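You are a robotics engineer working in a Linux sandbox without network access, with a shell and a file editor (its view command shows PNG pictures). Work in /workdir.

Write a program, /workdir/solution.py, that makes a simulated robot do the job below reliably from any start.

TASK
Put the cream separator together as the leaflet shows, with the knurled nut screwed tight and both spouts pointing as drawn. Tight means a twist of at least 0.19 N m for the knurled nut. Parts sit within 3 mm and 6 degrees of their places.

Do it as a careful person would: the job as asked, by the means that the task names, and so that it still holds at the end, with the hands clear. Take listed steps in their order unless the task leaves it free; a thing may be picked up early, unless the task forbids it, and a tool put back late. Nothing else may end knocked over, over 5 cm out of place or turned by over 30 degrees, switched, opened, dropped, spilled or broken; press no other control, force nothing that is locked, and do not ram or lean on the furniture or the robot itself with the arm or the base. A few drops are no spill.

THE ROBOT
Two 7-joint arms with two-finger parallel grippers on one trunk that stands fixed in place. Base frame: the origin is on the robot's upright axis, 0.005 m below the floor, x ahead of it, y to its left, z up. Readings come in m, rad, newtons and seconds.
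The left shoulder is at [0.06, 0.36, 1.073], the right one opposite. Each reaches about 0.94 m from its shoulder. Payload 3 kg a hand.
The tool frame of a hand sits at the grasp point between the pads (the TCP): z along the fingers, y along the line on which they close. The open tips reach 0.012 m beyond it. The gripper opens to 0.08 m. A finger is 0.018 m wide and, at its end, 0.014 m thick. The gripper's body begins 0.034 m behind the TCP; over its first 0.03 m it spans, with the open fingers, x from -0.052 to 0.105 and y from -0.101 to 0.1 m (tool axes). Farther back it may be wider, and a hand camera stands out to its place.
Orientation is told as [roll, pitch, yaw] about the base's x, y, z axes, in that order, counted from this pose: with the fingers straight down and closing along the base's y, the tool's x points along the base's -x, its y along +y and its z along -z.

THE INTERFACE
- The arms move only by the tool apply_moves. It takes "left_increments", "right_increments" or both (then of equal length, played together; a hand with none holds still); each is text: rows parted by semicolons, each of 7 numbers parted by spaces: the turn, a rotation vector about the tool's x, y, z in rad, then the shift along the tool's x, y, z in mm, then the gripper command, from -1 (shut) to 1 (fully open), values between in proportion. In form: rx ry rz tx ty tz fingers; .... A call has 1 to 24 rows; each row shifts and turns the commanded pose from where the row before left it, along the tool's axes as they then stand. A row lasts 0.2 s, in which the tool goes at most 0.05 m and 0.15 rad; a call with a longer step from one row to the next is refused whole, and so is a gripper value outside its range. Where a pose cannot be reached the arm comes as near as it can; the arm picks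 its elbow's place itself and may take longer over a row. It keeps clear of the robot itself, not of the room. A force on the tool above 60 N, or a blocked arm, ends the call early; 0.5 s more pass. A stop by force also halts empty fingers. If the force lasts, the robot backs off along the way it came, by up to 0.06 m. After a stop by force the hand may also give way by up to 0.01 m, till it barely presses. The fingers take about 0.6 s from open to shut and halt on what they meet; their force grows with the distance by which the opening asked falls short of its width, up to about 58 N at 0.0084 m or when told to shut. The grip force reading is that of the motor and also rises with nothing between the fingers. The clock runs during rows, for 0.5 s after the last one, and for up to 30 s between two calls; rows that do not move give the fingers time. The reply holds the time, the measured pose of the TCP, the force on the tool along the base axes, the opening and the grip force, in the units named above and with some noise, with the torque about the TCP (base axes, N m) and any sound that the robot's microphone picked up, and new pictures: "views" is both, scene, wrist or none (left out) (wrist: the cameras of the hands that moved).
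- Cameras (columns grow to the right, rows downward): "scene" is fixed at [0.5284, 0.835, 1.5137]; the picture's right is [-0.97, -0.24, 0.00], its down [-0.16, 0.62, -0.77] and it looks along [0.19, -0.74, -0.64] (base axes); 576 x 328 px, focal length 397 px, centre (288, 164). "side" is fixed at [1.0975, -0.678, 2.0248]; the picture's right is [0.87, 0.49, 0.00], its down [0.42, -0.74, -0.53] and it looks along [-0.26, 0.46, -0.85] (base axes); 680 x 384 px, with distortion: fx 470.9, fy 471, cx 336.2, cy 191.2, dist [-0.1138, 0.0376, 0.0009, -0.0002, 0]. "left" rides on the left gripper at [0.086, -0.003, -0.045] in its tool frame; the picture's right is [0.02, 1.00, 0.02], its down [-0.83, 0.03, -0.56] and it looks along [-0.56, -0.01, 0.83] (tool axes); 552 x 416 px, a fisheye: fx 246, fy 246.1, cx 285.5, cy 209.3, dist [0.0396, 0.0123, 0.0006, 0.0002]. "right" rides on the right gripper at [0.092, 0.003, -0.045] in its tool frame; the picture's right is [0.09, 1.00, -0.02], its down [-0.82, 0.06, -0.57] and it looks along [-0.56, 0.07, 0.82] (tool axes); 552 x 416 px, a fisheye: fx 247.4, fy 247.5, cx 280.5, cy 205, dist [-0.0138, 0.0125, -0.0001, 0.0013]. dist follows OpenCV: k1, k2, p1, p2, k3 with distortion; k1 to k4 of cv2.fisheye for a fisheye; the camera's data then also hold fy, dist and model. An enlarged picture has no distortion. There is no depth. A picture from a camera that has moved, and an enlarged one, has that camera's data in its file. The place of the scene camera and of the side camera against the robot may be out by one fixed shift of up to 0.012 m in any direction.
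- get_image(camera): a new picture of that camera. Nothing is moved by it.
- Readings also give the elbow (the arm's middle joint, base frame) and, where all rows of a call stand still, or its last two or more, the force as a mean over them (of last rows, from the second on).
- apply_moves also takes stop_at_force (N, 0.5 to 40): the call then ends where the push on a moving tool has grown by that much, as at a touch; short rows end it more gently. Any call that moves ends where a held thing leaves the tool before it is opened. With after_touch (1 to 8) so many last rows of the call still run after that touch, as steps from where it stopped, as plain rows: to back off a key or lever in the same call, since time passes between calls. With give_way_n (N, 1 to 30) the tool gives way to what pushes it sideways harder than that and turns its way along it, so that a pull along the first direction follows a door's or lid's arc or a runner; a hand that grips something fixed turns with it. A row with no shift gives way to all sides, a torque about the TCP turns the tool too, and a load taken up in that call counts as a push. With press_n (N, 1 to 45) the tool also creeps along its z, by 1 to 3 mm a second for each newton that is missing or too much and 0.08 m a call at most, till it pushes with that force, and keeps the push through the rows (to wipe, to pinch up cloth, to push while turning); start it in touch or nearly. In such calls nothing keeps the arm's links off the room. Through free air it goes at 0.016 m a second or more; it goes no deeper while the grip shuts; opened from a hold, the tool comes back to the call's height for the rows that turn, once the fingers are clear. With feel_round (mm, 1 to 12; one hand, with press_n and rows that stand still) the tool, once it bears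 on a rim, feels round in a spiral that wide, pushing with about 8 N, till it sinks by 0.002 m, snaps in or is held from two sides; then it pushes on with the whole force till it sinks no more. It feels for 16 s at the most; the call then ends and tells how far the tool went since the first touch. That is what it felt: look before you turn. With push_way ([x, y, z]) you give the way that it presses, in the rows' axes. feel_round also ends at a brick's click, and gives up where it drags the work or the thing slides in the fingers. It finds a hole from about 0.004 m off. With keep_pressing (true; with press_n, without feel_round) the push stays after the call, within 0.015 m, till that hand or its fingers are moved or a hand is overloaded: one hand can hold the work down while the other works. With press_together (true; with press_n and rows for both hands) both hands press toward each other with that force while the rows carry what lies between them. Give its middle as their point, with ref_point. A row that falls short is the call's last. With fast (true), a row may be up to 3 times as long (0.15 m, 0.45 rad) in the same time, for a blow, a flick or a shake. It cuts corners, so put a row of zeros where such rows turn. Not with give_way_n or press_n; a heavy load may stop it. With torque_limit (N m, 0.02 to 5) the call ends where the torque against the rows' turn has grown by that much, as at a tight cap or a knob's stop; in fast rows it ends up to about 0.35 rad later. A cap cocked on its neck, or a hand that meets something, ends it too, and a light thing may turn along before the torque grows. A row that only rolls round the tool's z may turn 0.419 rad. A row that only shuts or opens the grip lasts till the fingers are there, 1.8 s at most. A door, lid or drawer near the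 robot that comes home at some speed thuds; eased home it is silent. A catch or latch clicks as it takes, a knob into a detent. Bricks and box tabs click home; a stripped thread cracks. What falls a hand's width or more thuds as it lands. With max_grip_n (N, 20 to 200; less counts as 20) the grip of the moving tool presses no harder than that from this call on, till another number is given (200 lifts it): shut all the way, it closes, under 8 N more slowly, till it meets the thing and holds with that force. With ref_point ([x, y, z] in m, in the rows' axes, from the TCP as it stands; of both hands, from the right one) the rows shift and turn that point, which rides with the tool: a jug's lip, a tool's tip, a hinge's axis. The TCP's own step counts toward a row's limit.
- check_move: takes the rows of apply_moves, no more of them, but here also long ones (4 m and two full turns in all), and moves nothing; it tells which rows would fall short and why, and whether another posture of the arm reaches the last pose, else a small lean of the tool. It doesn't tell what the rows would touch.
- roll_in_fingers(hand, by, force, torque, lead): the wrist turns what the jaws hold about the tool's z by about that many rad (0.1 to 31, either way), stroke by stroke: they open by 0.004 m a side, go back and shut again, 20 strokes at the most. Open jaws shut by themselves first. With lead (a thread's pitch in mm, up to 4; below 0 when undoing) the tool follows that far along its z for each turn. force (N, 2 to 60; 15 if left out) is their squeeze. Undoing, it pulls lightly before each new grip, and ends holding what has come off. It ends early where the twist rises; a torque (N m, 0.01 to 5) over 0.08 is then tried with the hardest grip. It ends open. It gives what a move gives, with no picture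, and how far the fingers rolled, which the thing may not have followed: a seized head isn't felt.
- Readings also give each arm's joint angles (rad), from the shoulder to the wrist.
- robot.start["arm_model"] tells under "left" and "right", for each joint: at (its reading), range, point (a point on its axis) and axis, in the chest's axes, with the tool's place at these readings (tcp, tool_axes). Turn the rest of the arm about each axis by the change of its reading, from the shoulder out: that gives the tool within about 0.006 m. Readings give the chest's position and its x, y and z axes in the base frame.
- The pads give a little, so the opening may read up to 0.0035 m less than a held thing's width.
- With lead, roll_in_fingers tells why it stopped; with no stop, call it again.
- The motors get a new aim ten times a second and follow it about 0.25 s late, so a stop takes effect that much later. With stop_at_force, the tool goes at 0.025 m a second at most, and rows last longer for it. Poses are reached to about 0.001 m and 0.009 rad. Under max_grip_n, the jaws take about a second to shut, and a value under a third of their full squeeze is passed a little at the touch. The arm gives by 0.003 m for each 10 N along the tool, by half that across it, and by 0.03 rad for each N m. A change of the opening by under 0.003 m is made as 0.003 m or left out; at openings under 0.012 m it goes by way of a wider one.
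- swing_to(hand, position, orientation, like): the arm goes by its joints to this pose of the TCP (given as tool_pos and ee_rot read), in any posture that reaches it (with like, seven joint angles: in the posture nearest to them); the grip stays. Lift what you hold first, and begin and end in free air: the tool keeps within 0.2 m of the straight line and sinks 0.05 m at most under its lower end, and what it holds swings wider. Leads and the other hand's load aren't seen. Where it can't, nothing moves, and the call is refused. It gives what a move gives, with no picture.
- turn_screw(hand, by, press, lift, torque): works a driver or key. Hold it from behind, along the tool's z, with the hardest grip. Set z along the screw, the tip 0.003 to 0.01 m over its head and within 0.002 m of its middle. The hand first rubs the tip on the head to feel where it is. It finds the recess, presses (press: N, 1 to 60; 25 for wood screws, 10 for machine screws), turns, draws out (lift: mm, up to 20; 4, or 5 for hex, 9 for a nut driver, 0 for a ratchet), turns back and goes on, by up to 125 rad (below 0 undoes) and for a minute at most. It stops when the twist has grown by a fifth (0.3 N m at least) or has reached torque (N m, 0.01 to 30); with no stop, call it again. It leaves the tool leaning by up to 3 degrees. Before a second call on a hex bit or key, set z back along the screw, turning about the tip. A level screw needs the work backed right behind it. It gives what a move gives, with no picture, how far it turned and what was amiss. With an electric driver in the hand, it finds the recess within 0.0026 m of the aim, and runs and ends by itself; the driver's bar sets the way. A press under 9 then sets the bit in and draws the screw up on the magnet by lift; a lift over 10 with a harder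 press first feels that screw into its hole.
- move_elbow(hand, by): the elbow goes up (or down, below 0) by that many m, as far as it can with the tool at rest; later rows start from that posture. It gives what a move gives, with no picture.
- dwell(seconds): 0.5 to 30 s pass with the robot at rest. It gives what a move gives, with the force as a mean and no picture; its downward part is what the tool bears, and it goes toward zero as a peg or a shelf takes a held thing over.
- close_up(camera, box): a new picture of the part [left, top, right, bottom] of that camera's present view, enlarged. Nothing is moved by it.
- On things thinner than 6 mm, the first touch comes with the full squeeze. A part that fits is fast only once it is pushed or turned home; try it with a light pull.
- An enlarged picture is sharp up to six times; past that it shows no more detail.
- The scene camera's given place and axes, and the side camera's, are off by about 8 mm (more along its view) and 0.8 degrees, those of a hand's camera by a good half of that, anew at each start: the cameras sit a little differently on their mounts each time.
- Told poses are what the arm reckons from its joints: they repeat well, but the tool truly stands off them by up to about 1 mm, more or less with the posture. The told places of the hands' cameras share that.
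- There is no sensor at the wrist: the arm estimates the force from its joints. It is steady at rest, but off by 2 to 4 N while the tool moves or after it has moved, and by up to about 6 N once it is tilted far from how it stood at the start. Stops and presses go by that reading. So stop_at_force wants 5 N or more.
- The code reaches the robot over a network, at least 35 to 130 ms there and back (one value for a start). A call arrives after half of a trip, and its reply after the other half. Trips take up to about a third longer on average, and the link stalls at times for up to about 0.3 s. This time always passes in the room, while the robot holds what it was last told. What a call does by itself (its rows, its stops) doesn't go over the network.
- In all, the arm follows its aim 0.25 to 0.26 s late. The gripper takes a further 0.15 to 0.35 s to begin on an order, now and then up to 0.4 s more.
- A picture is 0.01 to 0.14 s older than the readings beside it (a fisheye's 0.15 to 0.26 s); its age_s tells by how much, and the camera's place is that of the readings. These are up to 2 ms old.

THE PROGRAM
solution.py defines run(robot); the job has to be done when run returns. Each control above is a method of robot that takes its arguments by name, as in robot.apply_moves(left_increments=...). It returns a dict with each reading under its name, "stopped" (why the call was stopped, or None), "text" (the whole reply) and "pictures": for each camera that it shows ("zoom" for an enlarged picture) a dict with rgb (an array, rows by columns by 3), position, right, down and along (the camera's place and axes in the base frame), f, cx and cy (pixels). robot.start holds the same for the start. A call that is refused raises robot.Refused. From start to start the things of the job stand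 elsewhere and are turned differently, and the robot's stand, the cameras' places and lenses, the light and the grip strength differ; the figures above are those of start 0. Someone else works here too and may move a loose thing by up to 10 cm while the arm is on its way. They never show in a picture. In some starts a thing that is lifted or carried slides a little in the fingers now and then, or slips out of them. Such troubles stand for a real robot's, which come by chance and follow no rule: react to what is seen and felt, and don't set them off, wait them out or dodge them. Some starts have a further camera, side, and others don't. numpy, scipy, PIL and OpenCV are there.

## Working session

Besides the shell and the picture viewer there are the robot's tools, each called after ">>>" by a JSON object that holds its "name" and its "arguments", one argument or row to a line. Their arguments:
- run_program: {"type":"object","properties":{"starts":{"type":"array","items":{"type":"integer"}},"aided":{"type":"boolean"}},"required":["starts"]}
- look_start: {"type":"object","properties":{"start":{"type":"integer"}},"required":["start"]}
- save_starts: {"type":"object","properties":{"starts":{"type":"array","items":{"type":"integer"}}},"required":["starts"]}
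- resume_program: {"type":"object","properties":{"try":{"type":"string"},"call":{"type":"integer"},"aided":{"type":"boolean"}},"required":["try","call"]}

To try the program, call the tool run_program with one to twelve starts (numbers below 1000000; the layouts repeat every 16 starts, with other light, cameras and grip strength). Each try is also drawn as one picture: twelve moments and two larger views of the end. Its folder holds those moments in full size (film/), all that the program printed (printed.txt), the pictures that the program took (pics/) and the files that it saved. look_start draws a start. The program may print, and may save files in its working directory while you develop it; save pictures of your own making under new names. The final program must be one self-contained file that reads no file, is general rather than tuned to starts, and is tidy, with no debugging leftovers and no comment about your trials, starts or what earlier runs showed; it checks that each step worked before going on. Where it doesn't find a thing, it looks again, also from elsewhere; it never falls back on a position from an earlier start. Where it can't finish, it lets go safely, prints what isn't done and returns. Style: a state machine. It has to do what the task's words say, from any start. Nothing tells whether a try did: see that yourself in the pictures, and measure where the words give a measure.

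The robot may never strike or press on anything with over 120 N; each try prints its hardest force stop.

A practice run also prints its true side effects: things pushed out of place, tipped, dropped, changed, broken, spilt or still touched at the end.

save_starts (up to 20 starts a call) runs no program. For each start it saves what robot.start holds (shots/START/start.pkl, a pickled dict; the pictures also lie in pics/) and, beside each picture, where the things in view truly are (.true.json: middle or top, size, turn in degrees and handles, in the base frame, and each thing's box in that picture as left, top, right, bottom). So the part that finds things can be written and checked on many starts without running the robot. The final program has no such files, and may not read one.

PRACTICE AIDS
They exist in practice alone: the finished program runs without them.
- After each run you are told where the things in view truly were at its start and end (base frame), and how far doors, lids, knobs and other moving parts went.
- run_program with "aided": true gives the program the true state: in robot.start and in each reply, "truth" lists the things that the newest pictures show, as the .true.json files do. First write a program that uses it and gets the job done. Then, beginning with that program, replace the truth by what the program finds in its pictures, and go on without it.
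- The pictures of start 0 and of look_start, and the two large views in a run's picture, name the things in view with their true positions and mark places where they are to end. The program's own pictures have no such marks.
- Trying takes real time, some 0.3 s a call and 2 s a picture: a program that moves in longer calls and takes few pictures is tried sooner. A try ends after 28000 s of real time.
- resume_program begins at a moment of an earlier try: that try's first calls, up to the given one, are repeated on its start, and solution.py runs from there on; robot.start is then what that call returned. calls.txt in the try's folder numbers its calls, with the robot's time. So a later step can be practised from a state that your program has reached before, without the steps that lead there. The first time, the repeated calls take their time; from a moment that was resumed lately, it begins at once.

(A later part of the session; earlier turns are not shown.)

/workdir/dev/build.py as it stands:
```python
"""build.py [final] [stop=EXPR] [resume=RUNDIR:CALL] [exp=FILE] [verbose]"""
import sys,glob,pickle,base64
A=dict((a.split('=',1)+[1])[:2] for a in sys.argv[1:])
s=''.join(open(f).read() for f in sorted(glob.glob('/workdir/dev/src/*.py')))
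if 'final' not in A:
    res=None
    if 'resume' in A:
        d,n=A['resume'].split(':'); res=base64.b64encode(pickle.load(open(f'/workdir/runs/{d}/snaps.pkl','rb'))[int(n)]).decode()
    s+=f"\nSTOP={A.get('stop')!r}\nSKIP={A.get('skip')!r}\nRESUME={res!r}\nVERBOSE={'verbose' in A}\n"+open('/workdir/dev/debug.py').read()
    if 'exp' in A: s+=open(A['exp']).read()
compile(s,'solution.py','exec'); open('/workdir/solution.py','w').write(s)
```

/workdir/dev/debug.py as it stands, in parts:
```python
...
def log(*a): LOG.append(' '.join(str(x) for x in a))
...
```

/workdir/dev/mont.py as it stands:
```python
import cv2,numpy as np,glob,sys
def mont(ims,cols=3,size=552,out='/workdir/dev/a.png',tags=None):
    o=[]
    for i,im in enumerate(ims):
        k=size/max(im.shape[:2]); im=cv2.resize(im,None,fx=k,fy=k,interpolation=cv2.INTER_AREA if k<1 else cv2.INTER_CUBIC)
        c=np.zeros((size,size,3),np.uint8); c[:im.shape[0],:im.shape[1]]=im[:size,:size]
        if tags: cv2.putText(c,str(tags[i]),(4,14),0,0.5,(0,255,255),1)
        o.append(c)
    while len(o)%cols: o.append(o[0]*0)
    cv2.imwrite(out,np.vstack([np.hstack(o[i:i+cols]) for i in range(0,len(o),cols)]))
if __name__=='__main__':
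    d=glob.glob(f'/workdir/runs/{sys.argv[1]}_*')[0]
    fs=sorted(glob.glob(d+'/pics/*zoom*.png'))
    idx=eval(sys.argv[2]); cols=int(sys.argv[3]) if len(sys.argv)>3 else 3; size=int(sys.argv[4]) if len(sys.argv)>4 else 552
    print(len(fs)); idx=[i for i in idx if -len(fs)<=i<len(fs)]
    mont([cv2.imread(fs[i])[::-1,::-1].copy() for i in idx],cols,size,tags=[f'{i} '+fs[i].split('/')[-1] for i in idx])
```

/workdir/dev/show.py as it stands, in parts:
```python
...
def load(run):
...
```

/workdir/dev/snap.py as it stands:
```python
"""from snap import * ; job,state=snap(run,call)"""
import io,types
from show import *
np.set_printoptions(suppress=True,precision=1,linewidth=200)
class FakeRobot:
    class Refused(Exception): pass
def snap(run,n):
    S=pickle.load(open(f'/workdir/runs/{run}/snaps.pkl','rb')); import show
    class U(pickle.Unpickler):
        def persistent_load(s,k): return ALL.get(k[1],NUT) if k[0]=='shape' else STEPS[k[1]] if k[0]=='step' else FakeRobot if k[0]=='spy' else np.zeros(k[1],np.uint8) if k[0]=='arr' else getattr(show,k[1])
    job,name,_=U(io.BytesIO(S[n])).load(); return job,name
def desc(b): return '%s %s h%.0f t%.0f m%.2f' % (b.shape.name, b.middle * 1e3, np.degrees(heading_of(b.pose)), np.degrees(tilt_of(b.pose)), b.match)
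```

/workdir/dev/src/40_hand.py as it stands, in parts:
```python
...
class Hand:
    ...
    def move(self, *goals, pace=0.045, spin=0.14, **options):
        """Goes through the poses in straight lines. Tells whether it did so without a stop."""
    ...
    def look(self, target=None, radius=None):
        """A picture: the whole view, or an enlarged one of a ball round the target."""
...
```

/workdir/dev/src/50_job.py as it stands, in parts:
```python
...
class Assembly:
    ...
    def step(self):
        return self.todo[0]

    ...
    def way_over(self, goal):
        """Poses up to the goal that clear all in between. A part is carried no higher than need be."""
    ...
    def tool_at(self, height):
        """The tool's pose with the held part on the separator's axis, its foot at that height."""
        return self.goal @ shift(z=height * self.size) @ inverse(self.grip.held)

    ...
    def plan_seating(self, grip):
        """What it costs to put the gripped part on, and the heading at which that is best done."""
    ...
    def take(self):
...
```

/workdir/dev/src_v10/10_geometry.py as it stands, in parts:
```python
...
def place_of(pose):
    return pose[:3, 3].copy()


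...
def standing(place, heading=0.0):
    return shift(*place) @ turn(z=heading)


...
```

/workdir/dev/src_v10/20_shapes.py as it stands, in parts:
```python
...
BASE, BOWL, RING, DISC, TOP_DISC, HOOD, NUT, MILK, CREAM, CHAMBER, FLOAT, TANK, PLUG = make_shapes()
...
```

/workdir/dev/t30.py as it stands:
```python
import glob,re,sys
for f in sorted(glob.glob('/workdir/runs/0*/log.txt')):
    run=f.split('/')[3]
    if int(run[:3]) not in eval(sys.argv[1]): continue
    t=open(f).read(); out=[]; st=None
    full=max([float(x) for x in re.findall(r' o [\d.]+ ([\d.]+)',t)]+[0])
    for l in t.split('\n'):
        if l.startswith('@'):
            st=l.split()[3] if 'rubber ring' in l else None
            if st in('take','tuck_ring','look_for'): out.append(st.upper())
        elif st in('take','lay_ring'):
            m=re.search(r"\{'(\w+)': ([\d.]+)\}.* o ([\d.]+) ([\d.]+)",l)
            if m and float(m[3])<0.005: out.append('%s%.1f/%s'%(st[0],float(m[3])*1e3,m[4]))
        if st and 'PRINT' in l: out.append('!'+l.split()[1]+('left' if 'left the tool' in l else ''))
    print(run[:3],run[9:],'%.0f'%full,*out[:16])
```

>>> {"name": "run_program", "arguments": {
  "starts": [82,77,61,50,79,72,68,31],
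  "aided": true
}}

```text
start 82: the program ran to its end; ended at 252 s after 131 calls; force stops 0; side effects: none; picture: runs/076_start82/film.png
truly, at the start (base frame, m): bowl bottom middle [0.832, -0.001, 0.786], turned -68.0 degrees; rubber ring middle [0.701, -0.127, 0.768]; cone disc middle [0.603, -0.076, 0.775], turned -106.0 degrees; cone disc middle [0.628, -0.152, 0.775], turned -73.0 degrees; cone disc middle [0.652, -0.229, 0.775], turned 9.0 degrees; cone disc middle [0.677, -0.305, 0.775], turned 77.0 degrees; top disc middle [0.677, -0.052, 0.782], turned 56.0 degrees; bowl hood middle [0.575, 0.141, 0.773], turned -101.0 degrees; milk spout middle [0.726, 0.514, 0.774], turned -84.0 degrees; cream spout middle [0.896, -0.234, 0.765], turned 132.0 degrees; float chamber middle [0.799, 0.225, 0.771], turned -120.0 degrees; float middle [0.663, 0.212, 0.762], turned -92.0 degrees; milk tank middle [0.573, 0.399, 0.788], turned -77.0 degrees; tap plug middle [0.746, -0.259, 0.801], turned 52.0 degrees; knurled nut middle [0.719, -0.214, 0.763], turned -35.0 degrees; drying board middle [0.677, -0.179, 0.766], turned -72.0 degrees
truly, at the end (base frame, m): bowl bottom middle [0.712, 0.1, 0.863], turned -28.0 degrees; rubber ring middle [0.713, 0.099, 0.833]; cone disc middle [0.603, -0.076, 0.775], turned -106.0 degrees; cone disc middle [0.628, -0.152, 0.775], turned -73.0 degrees; cone disc middle [0.652, -0.229, 0.775], turned 9.0 degrees; cone disc middle [0.677, -0.305, 0.775], turned 77.0 degrees; top disc middle [0.677, -0.052, 0.782], turned 56.0 degrees; bowl hood middle [0.575, 0.141, 0.773], turned -101.0 degrees; milk spout middle [0.726, 0.514, 0.774], turned -84.0 degrees; cream spout middle [0.896, -0.234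, 0.765], turned 132.0 degrees; float chamber middle [0.799, 0.225, 0.771], turned -120.0 degrees; float middle [0.663, 0.212, 0.762], turned -92.0 degrees; milk tank middle [0.573, 0.399, 0.788], turned -77.0 degrees; tap plug middle [0.746, -0.259, 0.801], turned 52.0 degrees; knurled nut middle [0.719, -0.214, 0.763], turned -35.0 degrees; drying board middle [0.677, -0.179, 0.766], turned -72.0 degrees
done 2, real 310 s

start 77: the program ran to its end; ended at 228 s after 124 calls; force stops 0; side effects: none; picture: runs/076_start77/film.png
truly, at the start (base frame, m): bowl bottom middle [0.832, -0.195, 0.784], turned -113.0 degrees; rubber ring middle [0.643, -0.306, 0.767]; cone disc middle [0.589, -0.217, 0.774], turned 134.0 degrees; cone disc middle [0.573, -0.291, 0.774], turned -57.0 degrees; cone disc middle [0.557, -0.364, 0.774], turned -20.0 degrees; cone disc middle [0.542, -0.438, 0.774], turned 21.0 degrees; top disc middle [0.66, -0.232, 0.78], turned 90.0 degrees; bowl hood middle [0.581, -0.034, 0.772], turned -114.0 degrees; milk spout middle [0.677, 0.244, 0.773], turned -108.0 degrees; cream spout middle [0.847, -0.361, 0.765], turned 99.0 degrees; float chamber middle [0.826, 0.019, 0.77], turned -72.0 degrees; float middle [0.675, 0.011, 0.762], turned -101.0 degrees; milk tank middle [0.883, 0.248, 0.786], turned -95.0 degrees; tap plug middle [0.597, -0.439, 0.798], turned -40.0 degrees; knurled nut middle [0.612, -0.362, 0.763], turned -90.0 degrees; drying board middle [0.601, -0.335, 0.765], turned -102.0 degrees
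truly, at the end (base frame, m): bowl bottom middle [0.706, -0.087, 0.856], turned -102.0 degrees; rubber ring middle [0.707, -0.088, 0.829]; cone disc middle [0.589, -0.217, 0.774], turned 134.0 degrees; cone disc middle [0.573, -0.291, 0.774], turned -57.0 degrees; cone disc middle [0.557, -0.364, 0.774], turned -20.0 degrees; cone disc middle [0.542, -0.438, 0.774], turned 21.0 degrees; top disc middle [0.66, -0.232, 0.78], turned 90.0 degrees; bowl hood middle [0.581, -0.034, 0.772], turned -114.0 degrees; milk spout middle [0.677, 0.244, 0.773], turned -108.0 degrees; cream spout middle [0.847, -0.361, 0.765], turned 99.0 degrees; float chamber middle [0.826, 0.019, 0.77], turned -72.0 degrees; float middle [0.675, 0.011, 0.762], turned -101.0 degrees; milk tank middle [0.883, 0.248, 0.786], turned -95.0 degrees; tap plug middle [0.597, -0.439, 0.798], turned -40.0 degrees; knurled nut middle [0.612, -0.362, 0.763], turned -90.0 degrees; drying board middle [0.601, -0.335, 0.765], turned -102.0 degrees
done 2, real 285 s

start 61: the program ran to its end; ended at 403 s after 206 calls; force stops 0; side effects: none; picture: runs/076_start61/film.png
truly, at the start (base frame, m): bowl bottom middle [0.832, -0.195, 0.784], turned -113.0 degrees; rubber ring middle [0.643, -0.306, 0.767]; cone disc middle [0.589, -0.217, 0.774], turned 134.0 degrees; cone disc middle [0.573, -0.291, 0.774], turned -57.0 degrees; cone disc middle [0.557, -0.364, 0.774], turned -20.0 degrees; cone disc middle [0.542, -0.438, 0.774], turned 21.0 degrees; top disc middle [0.66, -0.232, 0.78], turned 90.0 degrees; bowl hood middle [0.581, -0.034, 0.772], turned -114.0 degrees; milk spout middle [0.677, 0.244, 0.773], turned -108.0 degrees; cream spout middle [0.847, -0.361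, 0.765], turned 99.0 degrees; float chamber middle [0.826, 0.019, 0.77], turned -72.0 degrees; float middle [0.675, 0.011, 0.762], turned -101.0 degrees; milk tank middle [0.883, 0.248, 0.786], turned -95.0 degrees; tap plug middle [0.597, -0.439, 0.798], turned -40.0 degrees; knurled nut middle [0.612, -0.362, 0.763], turned -90.0 degrees; drying board middle [0.601, -0.335, 0.765], turned -102.0 degrees
truly, at the end (base frame, m): bowl bottom middle [0.706, -0.087, 0.856], turned -98.0 degrees; rubber ring middle [0.705, -0.087, 0.829]; cone disc middle [0.589, -0.217, 0.774], turned 134.0 degrees; cone disc middle [0.573, -0.29, 0.774], turned -57.0 degrees; cone disc middle [0.558, -0.364, 0.774], turned -20.0 degrees; cone disc middle [0.542, -0.438, 0.774], turned 21.0 degrees; top disc middle [0.66, -0.232, 0.78], turned 90.0 degrees; bowl hood middle [0.581, -0.034, 0.772], turned -114.0 degrees; milk spout middle [0.677, 0.244, 0.773], turned -108.0 degrees; cream spout middle [0.847, -0.361, 0.765], turned 99.0 degrees; float chamber middle [0.826, 0.019, 0.77], turned -72.0 degrees; float middle [0.675, 0.011, 0.762], turned -101.0 degrees; milk tank middle [0.883, 0.248, 0.786], turned -95.0 degrees; tap plug middle [0.597, -0.439, 0.798], turned -40.0 degrees; knurled nut middle [0.612, -0.362, 0.763], turned -90.0 degrees; drying board middle [0.601, -0.335, 0.765], turned -102.0 degrees
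check: the rubber ring isn't seen on its seat
done 2, real 473 s

start 50: the program ran to its end; ended at 242 s after 128 calls; force stops 0; side effects: none; picture: runs/076_start50/film.png
truly, at the start (base frame, m): bowl bottom middle [0.832, -0.001, 0.786], turned -68.0 degrees; rubber ring middle [0.701, -0.127, 0.768]; cone disc middle [0.603, -0.076, 0.775], turned -106.0 degrees; cone disc middle [0.628, -0.152, 0.775], turned -73.0 degrees; cone disc middle [0.652, -0.229, 0.775], turned 9.0 degrees; cone disc middle [0.677, -0.305, 0.775], turned 77.0 degrees; top disc middle [0.677, -0.052, 0.782], turned 56.0 degrees; bowl hood middle [0.575, 0.141, 0.773], turned -101.0 degrees; milk spout middle [0.726, 0.514, 0.774], turned -84.0 degrees; cream spout middle [0.896, -0.234, 0.765], turned 132.0 degrees; float chamber middle [0.799, 0.225, 0.771], turned -120.0 degrees; float middle [0.663, 0.212, 0.762], turned -92.0 degrees; milk tank middle [0.573, 0.399, 0.788], turned -77.0 degrees; tap plug middle [0.746, -0.259, 0.801], turned 52.0 degrees; knurled nut middle [0.719, -0.214, 0.763], turned -35.0 degrees; drying board middle [0.677, -0.179, 0.766], turned -72.0 degrees
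truly, at the end (base frame, m): bowl bottom middle [0.712, 0.1, 0.863], turned -72.0 degrees; rubber ring middle [0.713, 0.099, 0.833]; cone disc middle [0.603, -0.076, 0.775], turned -106.0 degrees; cone disc middle [0.628, -0.152, 0.775], turned -73.0 degrees; cone disc middle [0.652, -0.229, 0.775], turned 9.0 degrees; cone disc middle [0.677, -0.305, 0.775], turned 77.0 degrees; top disc middle [0.677, -0.052, 0.782], turned 56.0 degrees; bowl hood middle [0.575, 0.141, 0.773], turned -101.0 degrees; milk spout middle [0.726, 0.514, 0.774], turned -84.0 degrees; cream spout middle [0.896, -0.234, 0.765], turned 132.0 degrees; float chamber middle [0.799, 0.225, 0.771], turned -120.0 degrees; float middle [0.663, 0.212, 0.762], turned -92.0 degrees; milk tank middle [0.573, 0.399, 0.788], turned -77.0 degrees; tap plug middle [0.746, -0.259, 0.801], turned 52.0 degrees; knurled nut middle [0.719, -0.214, 0.763], turned -35.0 degrees; drying board middle [0.677, -0.179, 0.766], turned -72.0 degrees
done 2, real 294 s

start 79: the program ran to its end; ended at 252 s after 132 calls; force stops 0; side effects: none; picture: runs/076_start79/film.png
truly, at the start (base frame, m): bowl bottom middle [0.834, -0.003, 0.784], turned -87.0 degrees; rubber ring middle [0.684, -0.203, 0.767]; cone disc middle [0.601, -0.134, 0.774], turned -98.0 degrees; cone disc middle [0.61, -0.211, 0.774], turned -60.0 degrees; cone disc middle [0.62, -0.288, 0.774], turned 31.0 degrees; cone disc middle [0.63, -0.365, 0.774], turned 73.0 degrees; top disc middle [0.674, -0.125, 0.781], turned -129.0 degrees; bowl hood middle [0.576, 0.04, 0.772], turned -101.0 degrees; milk spout middle [0.849, -0.265, 0.773], turned 68.0 degrees; cream spout middle [0.573, 0.367, 0.765],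 turned -95.0 degrees; float chamber middle [0.754, 0.223, 0.77], turned -68.0 degrees; float middle [0.608, 0.214, 0.762], turned -79.0 degrees; milk tank middle [0.746, 0.396, 0.786], turned -94.0 degrees; tap plug middle [0.72, -0.334, 0.799], turned -175.0 degrees; knurled nut middle [0.686, -0.268, 0.763], turned -35.0 degrees; drying board middle [0.652, -0.245, 0.765], turned -83.0 degrees
truly, at the end (base frame, m): bowl bottom middle [0.707, 0.054, 0.859], turned -82.0 degrees; rubber ring middle [0.709, 0.054, 0.83]; cone disc middle [0.601, -0.134, 0.774], turned -98.0 degrees; cone disc middle [0.61, -0.211, 0.774], turned -60.0 degrees; cone disc middle [0.62, -0.288, 0.774], turned 31.0 degrees; cone disc middle [0.63, -0.365, 0.774], turned 73.0 degrees; top disc middle [0.674, -0.125, 0.781], turned -129.0 degrees; bowl hood middle [0.576, 0.04, 0.772], turned -101.0 degrees; milk spout middle [0.849, -0.265, 0.773], turned 68.0 degrees; cream spout middle [0.573, 0.367, 0.765], turned -95.0 degrees; float chamber middle [0.754, 0.223, 0.77], turned -68.0 degrees; float middle [0.608, 0.214, 0.762], turned -79.0 degrees; milk tank middle [0.746, 0.396, 0.786], turned -94.0 degrees; tap plug middle [0.72, -0.334, 0.799], turned -175.0 degrees; knurled nut middle [0.686, -0.268, 0.763], turned -35.0 degrees; drying board middle [0.652, -0.245, 0.765], turned -83.0 degrees
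done 2, real 306 s

start 72: the program ran to its end; ended at 278 s after 139 calls; force stops 0; side effects: none; picture: runs/076_start72/film.png
truly, at the start (base frame, m): bowl bottom middle [0.854, -0.154, 0.78], turned -122.0 degrees; rubber ring middle [0.672, -0.262, 0.762]; cone disc middle [0.594, -0.181, 0.769], turned 142.0 degrees; cone disc middle [0.594, -0.262, 0.769], turned 126.0 degrees; cone disc middle [0.594, -0.343, 0.769], turned 20.0 degrees; cone disc middle [0.594, -0.424, 0.769], turned -177.0 degrees; top disc middle [0.672, -0.181, 0.776], turned -101.0 degrees; bowl hood middle [0.598, 0.092, 0.767], turned -71.0 degrees; milk spout middle [0.62, 0.316, 0.768], turned -88.0 degrees; cream spout middle [0.89, -0.295, 0.759], turned 79.0 degrees; float chamber middle [0.87, 0.159, 0.764], turned -102.0 degrees; float middle [0.719, 0.136, 0.756], turned -98.0 degrees; milk tank middle [0.847, 0.415, 0.782], turned -69.0 degrees; tap plug middle [0.675, -0.396, 0.795], turned 34.0 degrees; knurled nut middle [0.649, -0.326, 0.757], turned 171.0 degrees; drying board middle [0.633, -0.302, 0.76], turned -90.0 degrees
truly, at the end (base frame, m): bowl bottom middle [0.725, -0.002, 0.857], turned -99.0 degrees; rubber ring middle [0.726, -0.002, 0.828]; cone disc middle [0.602, -0.178, 0.769], turned 141.0 degrees; cone disc middle [0.601, -0.259, 0.769], turned 125.0 degrees; cone disc middle [0.601, -0.34, 0.769], turned 19.0 degrees; cone disc middle [0.6, -0.421, 0.769], turned -178.0 degrees; top disc middle [0.68, -0.179, 0.776], turned -101.0 degrees; bowl hood middle [0.598, 0.092, 0.767], turned -71.0 degrees; milk spout middle [0.62, 0.316, 0.768], turned -88.0 degrees; cream spout middle [0.89, -0.295, 0.759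], turned 79.0 degrees; float chamber middle [0.87, 0.159, 0.764], turned -102.0 degrees; float middle [0.719, 0.136, 0.756], turned -98.0 degrees; milk tank middle [0.847, 0.415, 0.782], turned -69.0 degrees; tap plug middle [0.717, -0.319, 0.757], turned -51.0 degrees; knurled nut middle [0.656, -0.324, 0.757], turned 171.0 degrees; drying board middle [0.64, -0.3, 0.76], turned -90.0 degrees
done 2, real 327 s

start 68: the program ran to its end; ended at 230 s after 129 calls; force stops 0; side effects: none; picture: runs/076_start68/film.png
truly, at the start (base frame, m): bowl bottom middle [0.802, -0.149, 0.766], turned -74.0 degrees; rubber ring middle [0.659, -0.235, 0.751]; cone disc middle [0.592, -0.162, 0.756], turned -86.0 degrees; cone disc middle [0.59, -0.233, 0.756], turned 134.0 degrees; cone disc middle [0.589, -0.305, 0.756], turned 61.0 degrees; cone disc middle [0.587, -0.376, 0.756], turned 67.0 degrees; top disc middle [0.661, -0.164, 0.763], turned -118.0 degrees; bowl hood middle [0.596, -0.041, 0.754], turned -68.0 degrees; milk spout middle [0.864, -0.318, 0.755], turned -55.0 degrees; cream spout middle [0.645, 0.304, 0.748], turned 57.0 degrees; float chamber middle [0.786, 0.108, 0.753], turned -65.0 degrees; float middle [0.67, 0.102, 0.745], turned -91.0 degrees; milk tank middle [0.783, 0.289, 0.768], turned -94.0 degrees; tap plug middle [0.659, -0.359, 0.779], turned 159.0 degrees; knurled nut middle [0.647, -0.301, 0.746], turned -72.0 degrees; drying board middle [0.624, -0.27, 0.748], turned -91.0 degrees
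truly, at the end (base frame, m): bowl bottom middle [0.724, -0.035, 0.834], turned -85.0 degrees; rubber ring middle [0.724, -0.036, 0.809]; cone disc middle [0.592, -0.162, 0.756], turned -86.0 degrees; cone disc middle [0.59, -0.233, 0.756], turned 134.0 degrees; cone disc middle [0.589, -0.305, 0.756], turned 61.0 degrees; cone disc middle [0.587, -0.376, 0.756], turned 67.0 degrees; top disc middle [0.661, -0.164, 0.763], turned -118.0 degrees; bowl hood middle [0.596, -0.041, 0.754], turned -68.0 degrees; milk spout middle [0.864, -0.318, 0.755], turned -55.0 degrees; cream spout middle [0.645, 0.304, 0.748], turned 57.0 degrees; float chamber middle [0.786, 0.108, 0.753], turned -65.0 degrees; float middle [0.67, 0.102, 0.745], turned -91.0 degrees; milk tank middle [0.783, 0.289, 0.768], turned -94.0 degrees; tap plug middle [0.659, -0.359, 0.779], turned 159.0 degrees; knurled nut middle [0.647, -0.301, 0.746], turned -72.0 degrees; drying board middle [0.624, -0.27, 0.748], turned -91.0 degrees
done 2, real 279 s

start 31: the program ran to its end; ended at 218 s after 120 calls; force stops 0; side effects: none; picture: runs/076_start31/film.png
truly, at the start (base frame, m): bowl bottom middle [0.834, -0.003, 0.784], turned -87.0 degrees; rubber ring middle [0.683, -0.204, 0.767]; cone disc middle [0.601, -0.135, 0.774], turned -98.0 degrees; cone disc middle [0.61, -0.211, 0.774], turned -60.0 degrees; cone disc middle [0.62, -0.288, 0.774], turned 31.0 degrees; cone disc middle [0.63, -0.365, 0.774], turned 73.0 degrees; top disc middle [0.674, -0.125, 0.781], turned -129.0 degrees; bowl hood middle [0.576, 0.04, 0.772], turned -101.0 degrees; milk spout middle [0.849, -0.265, 0.773], turned 68.0 degrees; cream spout middle [0.573, 0.367, 0.765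], turned -95.0 degrees; float chamber middle [0.754, 0.222, 0.77], turned -68.0 degrees; float middle [0.608, 0.214, 0.762], turned -79.0 degrees; milk tank middle [0.746, 0.396, 0.786], turned -94.0 degrees; tap plug middle [0.719, -0.334, 0.799], turned -175.0 degrees; knurled nut middle [0.686, -0.268, 0.763], turned -35.0 degrees; drying board middle [0.652, -0.245, 0.765], turned -83.0 degrees
truly, at the end (base frame, m): bowl bottom middle [0.708, 0.054, 0.859], turned -80.0 degrees; rubber ring middle [0.709, 0.053, 0.83]; cone disc middle [0.601, -0.135, 0.774], turned -98.0 degrees; cone disc middle [0.61, -0.211, 0.774], turned -60.0 degrees; cone disc middle [0.62, -0.288, 0.774], turned 31.0 degrees; cone disc middle [0.63, -0.365, 0.774], turned 73.0 degrees; top disc middle [0.674, -0.125, 0.781], turned -129.0 degrees; bowl hood middle [0.576, 0.04, 0.772], turned -101.0 degrees; milk spout middle [0.849, -0.265, 0.773], turned 68.0 degrees; cream spout middle [0.573, 0.367, 0.765], turned -95.0 degrees; float chamber middle [0.754, 0.222, 0.77], turned -68.0 degrees; float middle [0.608, 0.214, 0.762], turned -79.0 degrees; milk tank middle [0.746, 0.396, 0.786], turned -94.0 degrees; tap plug middle [0.719, -0.334, 0.799], turned -175.0 degrees; knurled nut middle [0.686, -0.268, 0.763], turned -35.0 degrees; drying board middle [0.652, -0.245, 0.765], turned -83.0 degrees
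done 2, real 272 s
```

```bash
cd /workdir/dev && python3 t30.py '(76,)'; awk '/choose rubber/,0' ../runs/076_start72/log.txt | cut -c1-170 | head -24;  awk '/choose rubber/,0' ../runs/076_start61/log.txt | grep -v "fit#" | cut -c1-170 | head -16; ls ../runs/076_start72/film
```

```text
076 31 43 TAKE t1.6/3.2 t1.6/3.7 l1.6/3.8
076 50 40 TAKE t0.0/39.6 t1.7/2.5 l1.7/2.4
076 61 36 TAKE t2.0/0.7 t2.0/0.0 l2.0/0.0 !check: LOOK_FOR TAKE t1.3/2.1 t1.3/1.9 l1.3/2.5
076 68 35 TAKE t1.8/6.8 t1.8/6.1 l1.8/5.9
076 72 36 TAKE t1.9/2.8 t1.9/2.9 l1.9/2.3
076 77 37 TAKE t1.6/2.2 t1.6/1.7 l1.6/1.6
076 79 33 TAKE t2.3/0.4 t2.3/0.4 l2.3/0.2
076 82 33 TAKE t2.0/1.4 t2.0/1.9 l2.0/1.7
@118 t238 r255/326MB choose rubber ring right
    grip rubber ring right yaw 105 lean 0.20 reach 0.103 room 0.004
@118 t238 r255/326MB approach rubber ring right
    fit#120 1 rubber ring [ 672.5 -261.8  759.1] h2.5 t0.0 m0.78 TRUE-seen [-0.5 -0.2  1. ] yaw None tilt None z 0.763
    fit#122 1 rubber ring [ 672.  -261.9  758.5] h2.5 t0.0 m0.59 TRUE-seen [-0.  -0.1  1.6] yaw None tilt None z 0.763
    fit#122 2 rubber ring [ 672.4 -261.7  758.7] h2.5 t0.0 m0.59 TRUE-seen [-0.4 -0.3  1.4] yaw None tilt None z 0.763
    fit#122 2 rubber ring [ 672.5 -261.9  759. ] h2.5 t0.0 m0.59 TRUE-seen [-0.5 -0.1  1.1] yaw None tilt None z 0.763
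@122 t244 r262/326MB take rubber ring right
      #126  {'stop_at_force': 8} [ 702.4 -254.1  769.7] F [1.2, 0.8, 3.1] Tz 0.02 o 0.0167 0.7 
      #127  {'max_grip_n': 200} [ 703.  -253.8  771.2] F [-1.4, -0.4, 5.7] Tz 0.03 o 0.0019 2.8 
      #128  {'stop_at_force': 25} [ 702.3 -254.2  799.1] F [-0.2, -2.1, -1.4] Tz 0.04 o 0.0019 2.9 
@128 t253 r279/326MB carry rubber ring right
@129 t258 r289/326MB lay_ring rubber ring right
      #131  {'stop_at_force': 6.0} [710.3  28.4 851.6] F [1.1, -0.3, -0.9] Tz 0.06 o 0.0019 2.3 
      #134  {'max_grip_n': 200} [710.3  28.9 852.4] F [0.0, -0.3, -0.8] Tz -0.09 o 0.0059 0.0 
@135 t268 r316/326MB check rubber ring right
    fit#137 1 rubber ring [727.4  -3.4 826.8] h105.8 t1.8 m0.72 TRUE-seen [-1.4  1.3 -0.7] yaw None tilt None z 0.829
    fit#137 1 rubber ring [730.3  -5.9 833.7] h-12.0 t10.4 m0.41 TRUE-seen [-4.   3.9 -7.6] yaw None tilt None z 0.829
    fit#139 1 rubber ring [727.3  -1.7 823.6] h103.3 t2.5 m0.73 TRUE-seen [-1.3 -0.3  2.4] yaw None tilt None z 0.829
    fit#139 1 rubber ring [719.2  -2.9 834.9] h148.5 t11.3 m0.42 TRUE-seen [ 6.4  1.1 -8.8] yaw None tilt None z 0.829
    fit#139 2 rubber ring [727.4  -3.4 826.9] h105.8 t1.9 m0.48 TRUE-seen [-1.4  1.4 -0.9] yaw None tilt None z 0.829
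    fit#139 2 rubber ring [730.4  -6.1 834. ] h-13.4 t10.7 m0.30 TRUE-seen [-4.   4.  -7.9] yaw None tilt None z 0.829
    fit#139 2 rubber ring [727.6  -1.5 823.3] h103.3 t2.9 m0.60 TRUE-seen [-1.5 -0.5  2.8] yaw None tilt None z 0.829
    fit#139 2 rubber ring [719.4  -2.8 834.5] h148.6 t11.1 m0.29 TRUE-seen [ 6.2  1.  -8.4] yaw None tilt None z 0.829
@142 t287 r306/329MB choose rubber ring right
    grip rubber ring right yaw 70 lean 0.20 reach 0.145 room 0.005
@142 t287 r306/329MB approach rubber ring right
@146 t293 r313/329MB take rubber ring right
      #149  {'stop_at_force': 8} [ 670.4 -316.   776.3] F [-3.5, 0.5, 2.5] Tz 0.25 o 0.0163 0.5 
      #150  {'max_grip_n': 200} [ 670.5 -315.9  776.4] F [-2.8, 0.0, 2.0] Tz 0.08 o 0.002 0.7 
      #151  {'stop_at_force': 25} [ 669.6 -316.   805.8] F [-4.0, -0.2, -0.5] Tz 0.07 o 0.002 0.0 
@151 t301 r339/329MB carry rubber ring right
@152 t305 r345/329MB lay_ring rubber ring right
      #154  {'stop_at_force': 6.0} [ 730.9 -107.2  854. ] F [-3.3, 0.8, -0.3] Tz -0.01 o 0.002 0.0 
      #160  {'max_grip_n': 200} [ 730.9 -108.4  853.3] F [-3.6, 1.5, -1.8] Tz -0.02 o 0.006 0.0 
@161 t318 r354/329MB check rubber ring right
PRINT check: the rubber ring isn't seen on its seat
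@167 t330 r369/329MB recover rubber ring right
      #169  {'stop_at_force': 25} [ 684.4  -86.5 1015.4] F [-1.3, -1.0, -1.0] Tz 0.22 o 0.08 0.1 
@169 t337 r373/329MB look_for rubber ring right
00_0s.png
01_21s.png
02_37s.png
03_60s.png
04_78s.png
05_103s.png
06_119s.png
07_147s.png
08_175s.png
09_209s.png
10_246s.png
11_278s.png
```

View /workdir/runs/076_start72/film.png

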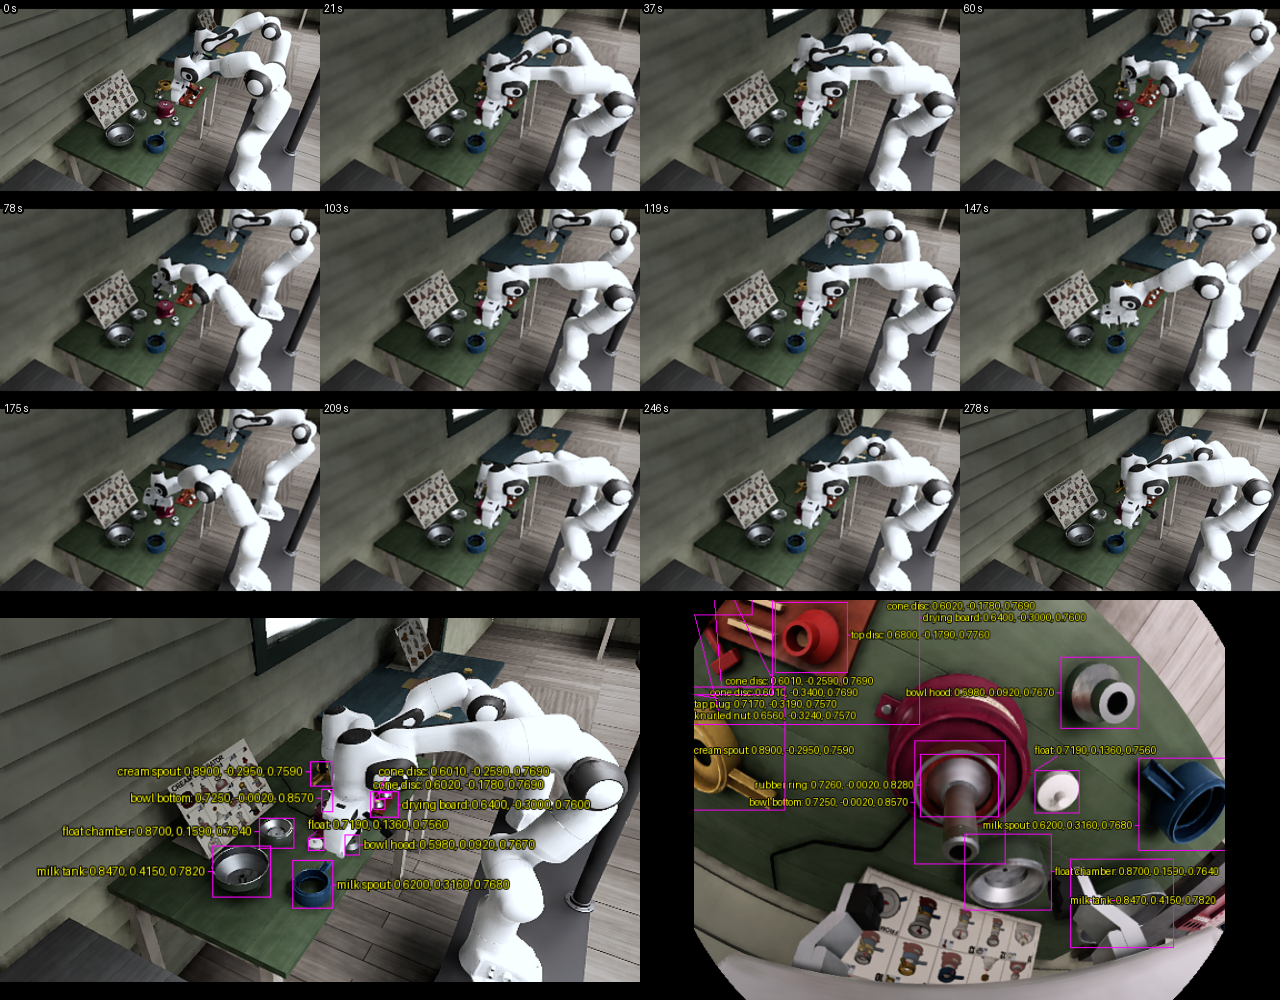

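```bash
cd /workdir/dev && cat > t34.py <<'E'
import pickle,sys,numpy as np
V=pickle.load(open(f'/workdir/runs/{sys.argv[1]}/views.pkl','rb'))
for name in sys.argv[2:]:
    last=None
    for r in V:
        for t in r['truth']:
            if t['name']==name:
                c=np.array(t['centre'])
                if last is None or np.linalg.norm(c-last[0])>0.002: print(name,'last seen',last and last[1],'now',r['n'],r['state'],c)
                last=(c,r['n'])
E
python3 t34.py 076_start72 'tap plug' 'drying board'; python3 t34.py 076_start61 'rubber ring'; awk '/choose rubber/,0' ../runs/076_start61/log.txt | grep "fit#14" | cut -c1-150; awk '/choose rubber/,0' ../runs/076_start79/log.txt | head -11 | cut -c1-150; head -1 ../runs/076_start61/log.txt ../runs/076_start79/log.txt ../runs/076_start72/log.txt; grep "^12[3-9]\|^13[0-9]" ../runs/076_start72/calls.txt | cut -c1-160
```

```text
tap plug last seen None now 3 find_base [ 0.675 -0.396  0.795]
tap plug last seen 122 now 137 check [ 0.717 -0.319  0.757]
drying board last seen None now 5 measure_base [ 0.633 -0.302  0.76 ]
drying board last seen 122 now 137 check [ 0.64 -0.3   0.76]
rubber ring last seen None now 3 find_base [ 0.643 -0.306  0.767]
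rubber ring last seen 146 now 163 check [ 0.649 -0.307  0.767]
rubber ring last seen 187 now 206 check [ 0.705 -0.087  0.829]
    fit#144 1 rubber ring [ 643.2 -306.3  765.6] h-1.3 t0.0 m0.76 TRUE-seen [-0.2  0.3 -0.4] yaw None tilt None z 0.769
    fit#146 1 rubber ring [ 643.1 -306.4  765.7] h-1.3 t0.0 m0.51 TRUE-seen [-0.1  0.4 -0.5] yaw None tilt None z 0.769
    fit#146 2 rubber ring [ 643.2 -306.4  765.6] h-1.3 t0.0 m0.63 TRUE-seen [-0.2  0.4 -0.4] yaw None tilt None z 0.769
    fit#146 2 rubber ring [ 643.2 -306.4  765.7] h-1.3 t0.0 m0.63 TRUE-seen [-0.2  0.4 -0.5] yaw None tilt None z 0.769
@109 t208 r230/321MB choose rubber ring left
    grip rubber ring right yaw 97 lean 0.20 reach 0.082 room 0.005
@109 t208 r230/321MB approach rubber ring left
    fit#112 1 rubber ring [ 683.7 -203.8  765.5] h0.0 t0.0 m0.76 TRUE-seen [ 0.3  0.8 -0.4] yaw None tilt None z 0.769
    fit#114 1 rubber ring [ 683.9 -203.3  765.6] h0.0 t0.0 m0.58 TRUE-seen [ 0.1  0.3 -0.4] yaw None tilt None z 0.769
    fit#114 2 rubber ring [ 683.9 -203.6  765.7] h0.0 t0.0 m0.54 TRUE-seen [ 0.1  0.6 -0.5] yaw None tilt None z 0.769
    fit#114 2 rubber ring [ 683.9 -203.7  765.7] h0.0 t0.0 m0.54 TRUE-seen [ 0.1  0.7 -0.6] yaw None tilt None z 0.769
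@114 t221 r242/321MB take rubber ring right
      #118  {'stop_at_force': 8} [ 713.2 -199.4  776.4] F [-0.2, 0.4, 0.1] Tz 0.05 o 0.0167 0.2 
      #119  {'max_grip_n': 200} [ 713.2 -199.4  776.4] F [-0.2, 0.1, 0.1] Tz 0.04 o 0.0023 0.4 
      #120  {'stop_at_force': 25} [ 713.7 -199.8  806.8] F [-0.9, -0.9, -0.5] Tz -0.17 o 0.0023 0.4 
==> ../runs/076_start61/log.txt <==
true scale 1.007 table 0.747

==> ../runs/076_start79/log.txt <==
true scale 1.030 table 0.746

==> ../runs/076_start72/log.txt <==
true scale 1.080 table 0.740
123 245.9 s apply_moves
124 247.2 s apply_moves
125 248.6 s apply_moves
126 249.7 s apply_moves
127 250.9 s apply_moves
128 253.0 s apply_moves
129 257.5 s apply_moves
130 259.0 s apply_moves
131 263.0 s apply_moves
132 264.4 s apply_moves
133 265.7 s apply_moves
134 266.7 s apply_moves
135 268.2 s apply_moves
136 272.1 s apply_moves
137 272.6 s close_up
138 277.2 s apply_moves
139 277.8 s close_up
```

```bash
cd /workdir/dev && grep PRINT ../runs/065_start72/log.txt; python3 - <<'E'
from snap import *
job,_=snap('076_start72',122)
print(desc(job.part)); g=job.grip
plug=[b for b in job.loose if b.shape is PLUG]; print([desc(b) for b in job.loose if b.shape in (PLUG,NUT)])
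print(g.tool[:3,:3]*100, place_of(g.tool)*1e3)
J=np.array(pickle.load(open('/workdir/runs/076_start72/joints.pkl','rb')))
np.set_printoptions(precision=3)
for r in J:
    if 118<=r[0]<=138: print(int(r[0]),r[8:15],r[18:21],r[15:18])
E
python3 show.py 076_start72 "[120,122]" 2 420 raw
```

```text
rubber ring [ 672.5 -261.9  760.9] h2 t0 m0.74
['knurled nut [ 648.8 -326.1  755.7] h0 t0 m0.85', 'tap plug [ 675.5 -396.9  793.1] h34 t0 m0.67']
[[ 26.  -94.6 -19.2]
 [-96.6 -25.4  -5.2]
 [  0.   19.9 -98. ]] [ 702.6 -253.8  769.4]
119 [ 0.087  0.679  0.096  1.62  -0.091  1.042 -1.609] [ 0.701 -0.254  0.854] [0.422 0.52  1.171]
121 [ 0.089  0.789  0.093  1.6   -0.105  0.953 -1.6  ] [ 0.702 -0.254  0.794] [0.422 0.521 1.171]
123 [ 0.091  0.82   0.091  1.592 -0.108  0.93  -1.599] [ 0.702 -0.254  0.778] [0.422 0.521 1.171]
124 [ 0.089  0.82   0.093  1.588 -0.108  0.934 -1.6  ] [ 0.703 -0.254  0.779] [0.422 0.521 1.171]
125 [ 0.089  0.82   0.093  1.588 -0.11   0.934 -1.599] [ 0.703 -0.254  0.779] [0.422 0.521 1.171]
126 [ 0.089  0.838  0.093  1.583 -0.112  0.92  -1.597] [ 0.702 -0.254  0.77 ] [0.422 0.521 1.171]
127 [ 0.087  0.836  0.093  1.583 -0.11   0.922 -1.599] [ 0.703 -0.254  0.771] [0.422 0.521 1.171]
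128 [ 0.084  0.78   0.099  1.604 -0.108  0.96  -1.599] [ 0.702 -0.254  0.799] [0.422 0.521 1.171]
129 [ 0.51   0.922  0.262  1.025 -0.707  1.403 -2.712] [0.71  0.029 0.946] [0.422 0.521 1.171]
130 [ 0.51   0.949  0.257  1.04  -0.714  1.363 -2.688] [0.71  0.03  0.918] [0.422 0.521 1.171]
131 [ 0.511  1.04   0.239  1.045 -0.735  1.276 -2.644] [0.71  0.028 0.852] [0.422 0.521 1.171]
132 [ 0.511  1.042  0.239  1.044 -0.735  1.276 -2.644] [0.71  0.029 0.851] [0.422 0.521 1.171]
133 [ 0.511  1.04   0.239  1.044 -0.733  1.278 -2.646] [0.71  0.029 0.852] [0.422 0.521 1.171]
134 [ 0.511  1.04   0.239  1.044 -0.733  1.278 -2.646] [0.71  0.029 0.852] [0.422 0.521 1.171]
135 [ 0.557  0.998  0.255  0.972 -0.709  1.395 -2.669] [0.697 0.057 0.909] [0.422 0.521 1.171]
136 [ 0.319  0.808  0.243  1.213 -0.195  1.145 -1.426] [ 0.728 -0.013  0.94 ] [0.422 0.521 1.171]
138 [ 0.503  0.754 -0.014  1.288  0.012  1.096 -0.105] [ 0.716 -0.007  0.94 ] [0.422 0.521 1.171]
```

```bash
cd /workdir/dev && cat > xr.py <<'E'

def experiment(job, spy):
    hand = job.hand
    def note(tag):
        hand.look()
        log('X', spy.n, tag, place_of(hand.pose) * 1e3, [(t['name'], t['centre'], t.get('top_z')) for t in spy.last if t['name'] in ('rubber ring', 'tap plug', 'drying board')])
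    note('start'); job.take(); note('taken')
    cost, heading = job.plan_seating(job.grip)
    job.goal = standing(place_of(hand.base.pose), heading)
    for i, p in enumerate(job.way_over(job.tool_at(job.step.clear + 25))[:8]):
        hand.move(p); note('way%d' % i)
E
python3 build.py resume=076_start72:122 exp=xr.py
```

```text
(no output)
```

>>> {"name": "resume_program", "arguments": {
  "try": "076_start72",
  "call": 122,
  "aided": true
}}

```text
start 72: the program ran to its end; ended at 264 s after 22 calls; force stops 0; side effects: sep ring is still touched; picture: runs/077_start72/film.png
truly, at the start (base frame, m): bowl bottom middle [0.854, -0.154, 0.78], turned -122.0 degrees; rubber ring middle [0.672, -0.262, 0.762]; cone disc middle [0.594, -0.181, 0.769], turned 142.0 degrees; cone disc middle [0.594, -0.262, 0.769], turned 126.0 degrees; cone disc middle [0.594, -0.343, 0.769], turned 20.0 degrees; cone disc middle [0.594, -0.424, 0.769], turned -177.0 degrees; top disc middle [0.672, -0.181, 0.776], turned -101.0 degrees; bowl hood middle [0.598, 0.092, 0.767], turned -71.0 degrees; milk spout middle [0.62, 0.316, 0.768], turned -88.0 degrees; cream spout middle [0.89, -0.295, 0.759], turned 79.0 degrees; float chamber middle [0.87, 0.159, 0.764], turned -102.0 degrees; float middle [0.719, 0.136, 0.756], turned -98.0 degrees; milk tank middle [0.847, 0.415, 0.782], turned -69.0 degrees; tap plug middle [0.675, -0.396, 0.795], turned 34.0 degrees; knurled nut middle [0.649, -0.326, 0.757], turned 171.0 degrees; drying board middle [0.633, -0.302, 0.76], turned -90.0 degrees
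truly, at the end (base frame, m): bowl bottom middle [0.725, -0.002, 0.857], turned -99.0 degrees; rubber ring middle [0.696, -0.153, 0.887]; cone disc middle [0.605, -0.176, 0.769], turned 141.0 degrees; cone disc middle [0.603, -0.257, 0.769], turned 124.0 degrees; cone disc middle [0.601, -0.338, 0.769], turned 19.0 degrees; cone disc middle [0.599, -0.419, 0.769], turned -178.0 degrees; top disc middle [0.682, -0.178, 0.776], turned -101.0 degrees; bowl hood middle [0.598, 0.092, 0.767], turned -71.0 degrees; milk spout middle [0.62, 0.316, 0.768], turned -88.0 degrees; cream spout middle [0.89, -0.295, 0.759], turned 79.0 degrees; float chamber middle [0.87, 0.159, 0.764], turned -102.0 degrees; float middle [0.719, 0.136, 0.756], turned -98.0 degrees; milk tank middle [0.847, 0.415, 0.782], turned -69.0 degrees; tap plug middle [0.724, -0.329, 0.757], turned -43.0 degrees; knurled nut middle [0.656, -0.323, 0.757], turned 170.0 degrees; drying board middle [0.641, -0.299, 0.76], turned -91.0 degrees
done 1, real 64 s
```

```bash
cd /workdir/dev && grep "^X" ../runs/077_start72/log.txt | cut -c1-220; python3 show.py 077_start72 "range(128,142)" 3 420 raw
```

```text
X 123 start [ 701.9 -253.7  794.1] [('rubber ring', [0.672, -0.262, 0.762], 0.763), ('tap plug', [0.675, -0.396, 0.795], None), ('drying board', [0.633, -0.302, 0.76], None)]
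X 128 taken [ 702.  -254.3  798.4] [('rubber ring', [0.679, -0.262, 0.778], 0.791), ('tap plug', [0.724, -0.329, 0.757], None), ('drying board', [0.641, -0.299, 0.76], None)]
X 130 way0 [ 701.2 -253.7  851.2] [('rubber ring', [0.678, -0.261, 0.83], 0.844), ('tap plug', [0.724, -0.329, 0.757], None), ('drying board', [0.641, -0.299, 0.76], None)]
X 132 way1 [ 702.5 -236.4  852.3] [('rubber ring', [0.68, -0.246, 0.831], 0.845), ('tap plug', [0.724, -0.329, 0.757], None), ('drying board', [0.641, -0.299, 0.76], None)]
X 134 way2 [ 702.9 -219.1  852.1] [('rubber ring', [0.682, -0.231, 0.831], 0.845), ('tap plug', [0.724, -0.329, 0.757], None), ('drying board', [0.641, -0.299, 0.76], None)]
X 136 way3 [ 703.7 -200.6  852.5] [('rubber ring', [0.685, -0.216, 0.831], 0.845), ('tap plug', [0.724, -0.329, 0.757], None), ('drying board', [0.641, -0.299, 0.76], None)]
X 138 way4 [ 704.3 -182.9  853. ] [('rubber ring', [0.688, -0.2, 0.831], 0.845), ('tap plug', [0.724, -0.329, 0.757], None), ('drying board', [0.641, -0.299, 0.76], None)]
X 140 way5 [ 704.5 -167.2  864.9] [('rubber ring', [0.69, -0.185, 0.844], 0.858), ('tap plug', [0.724, -0.329, 0.757], None), ('drying board', [0.641, -0.299, 0.76], None)]
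X 142 way6 [ 705.  -148.9  904.1] [('rubber ring', [0.693, -0.169, 0.884], 0.898), ('tap plug', [0.724, -0.329, 0.757], None), ('drying board', [0.641, -0.299, 0.76], None)]
X 144 way7 [ 705.6 -130.6  907.4] [('rubber ring', [0.696, -0.153, 0.887], 0.901), ('tap plug', [0.724, -0.329, 0.757], None), ('drying board', [0.641, -0.299, 0.76], None)]
```

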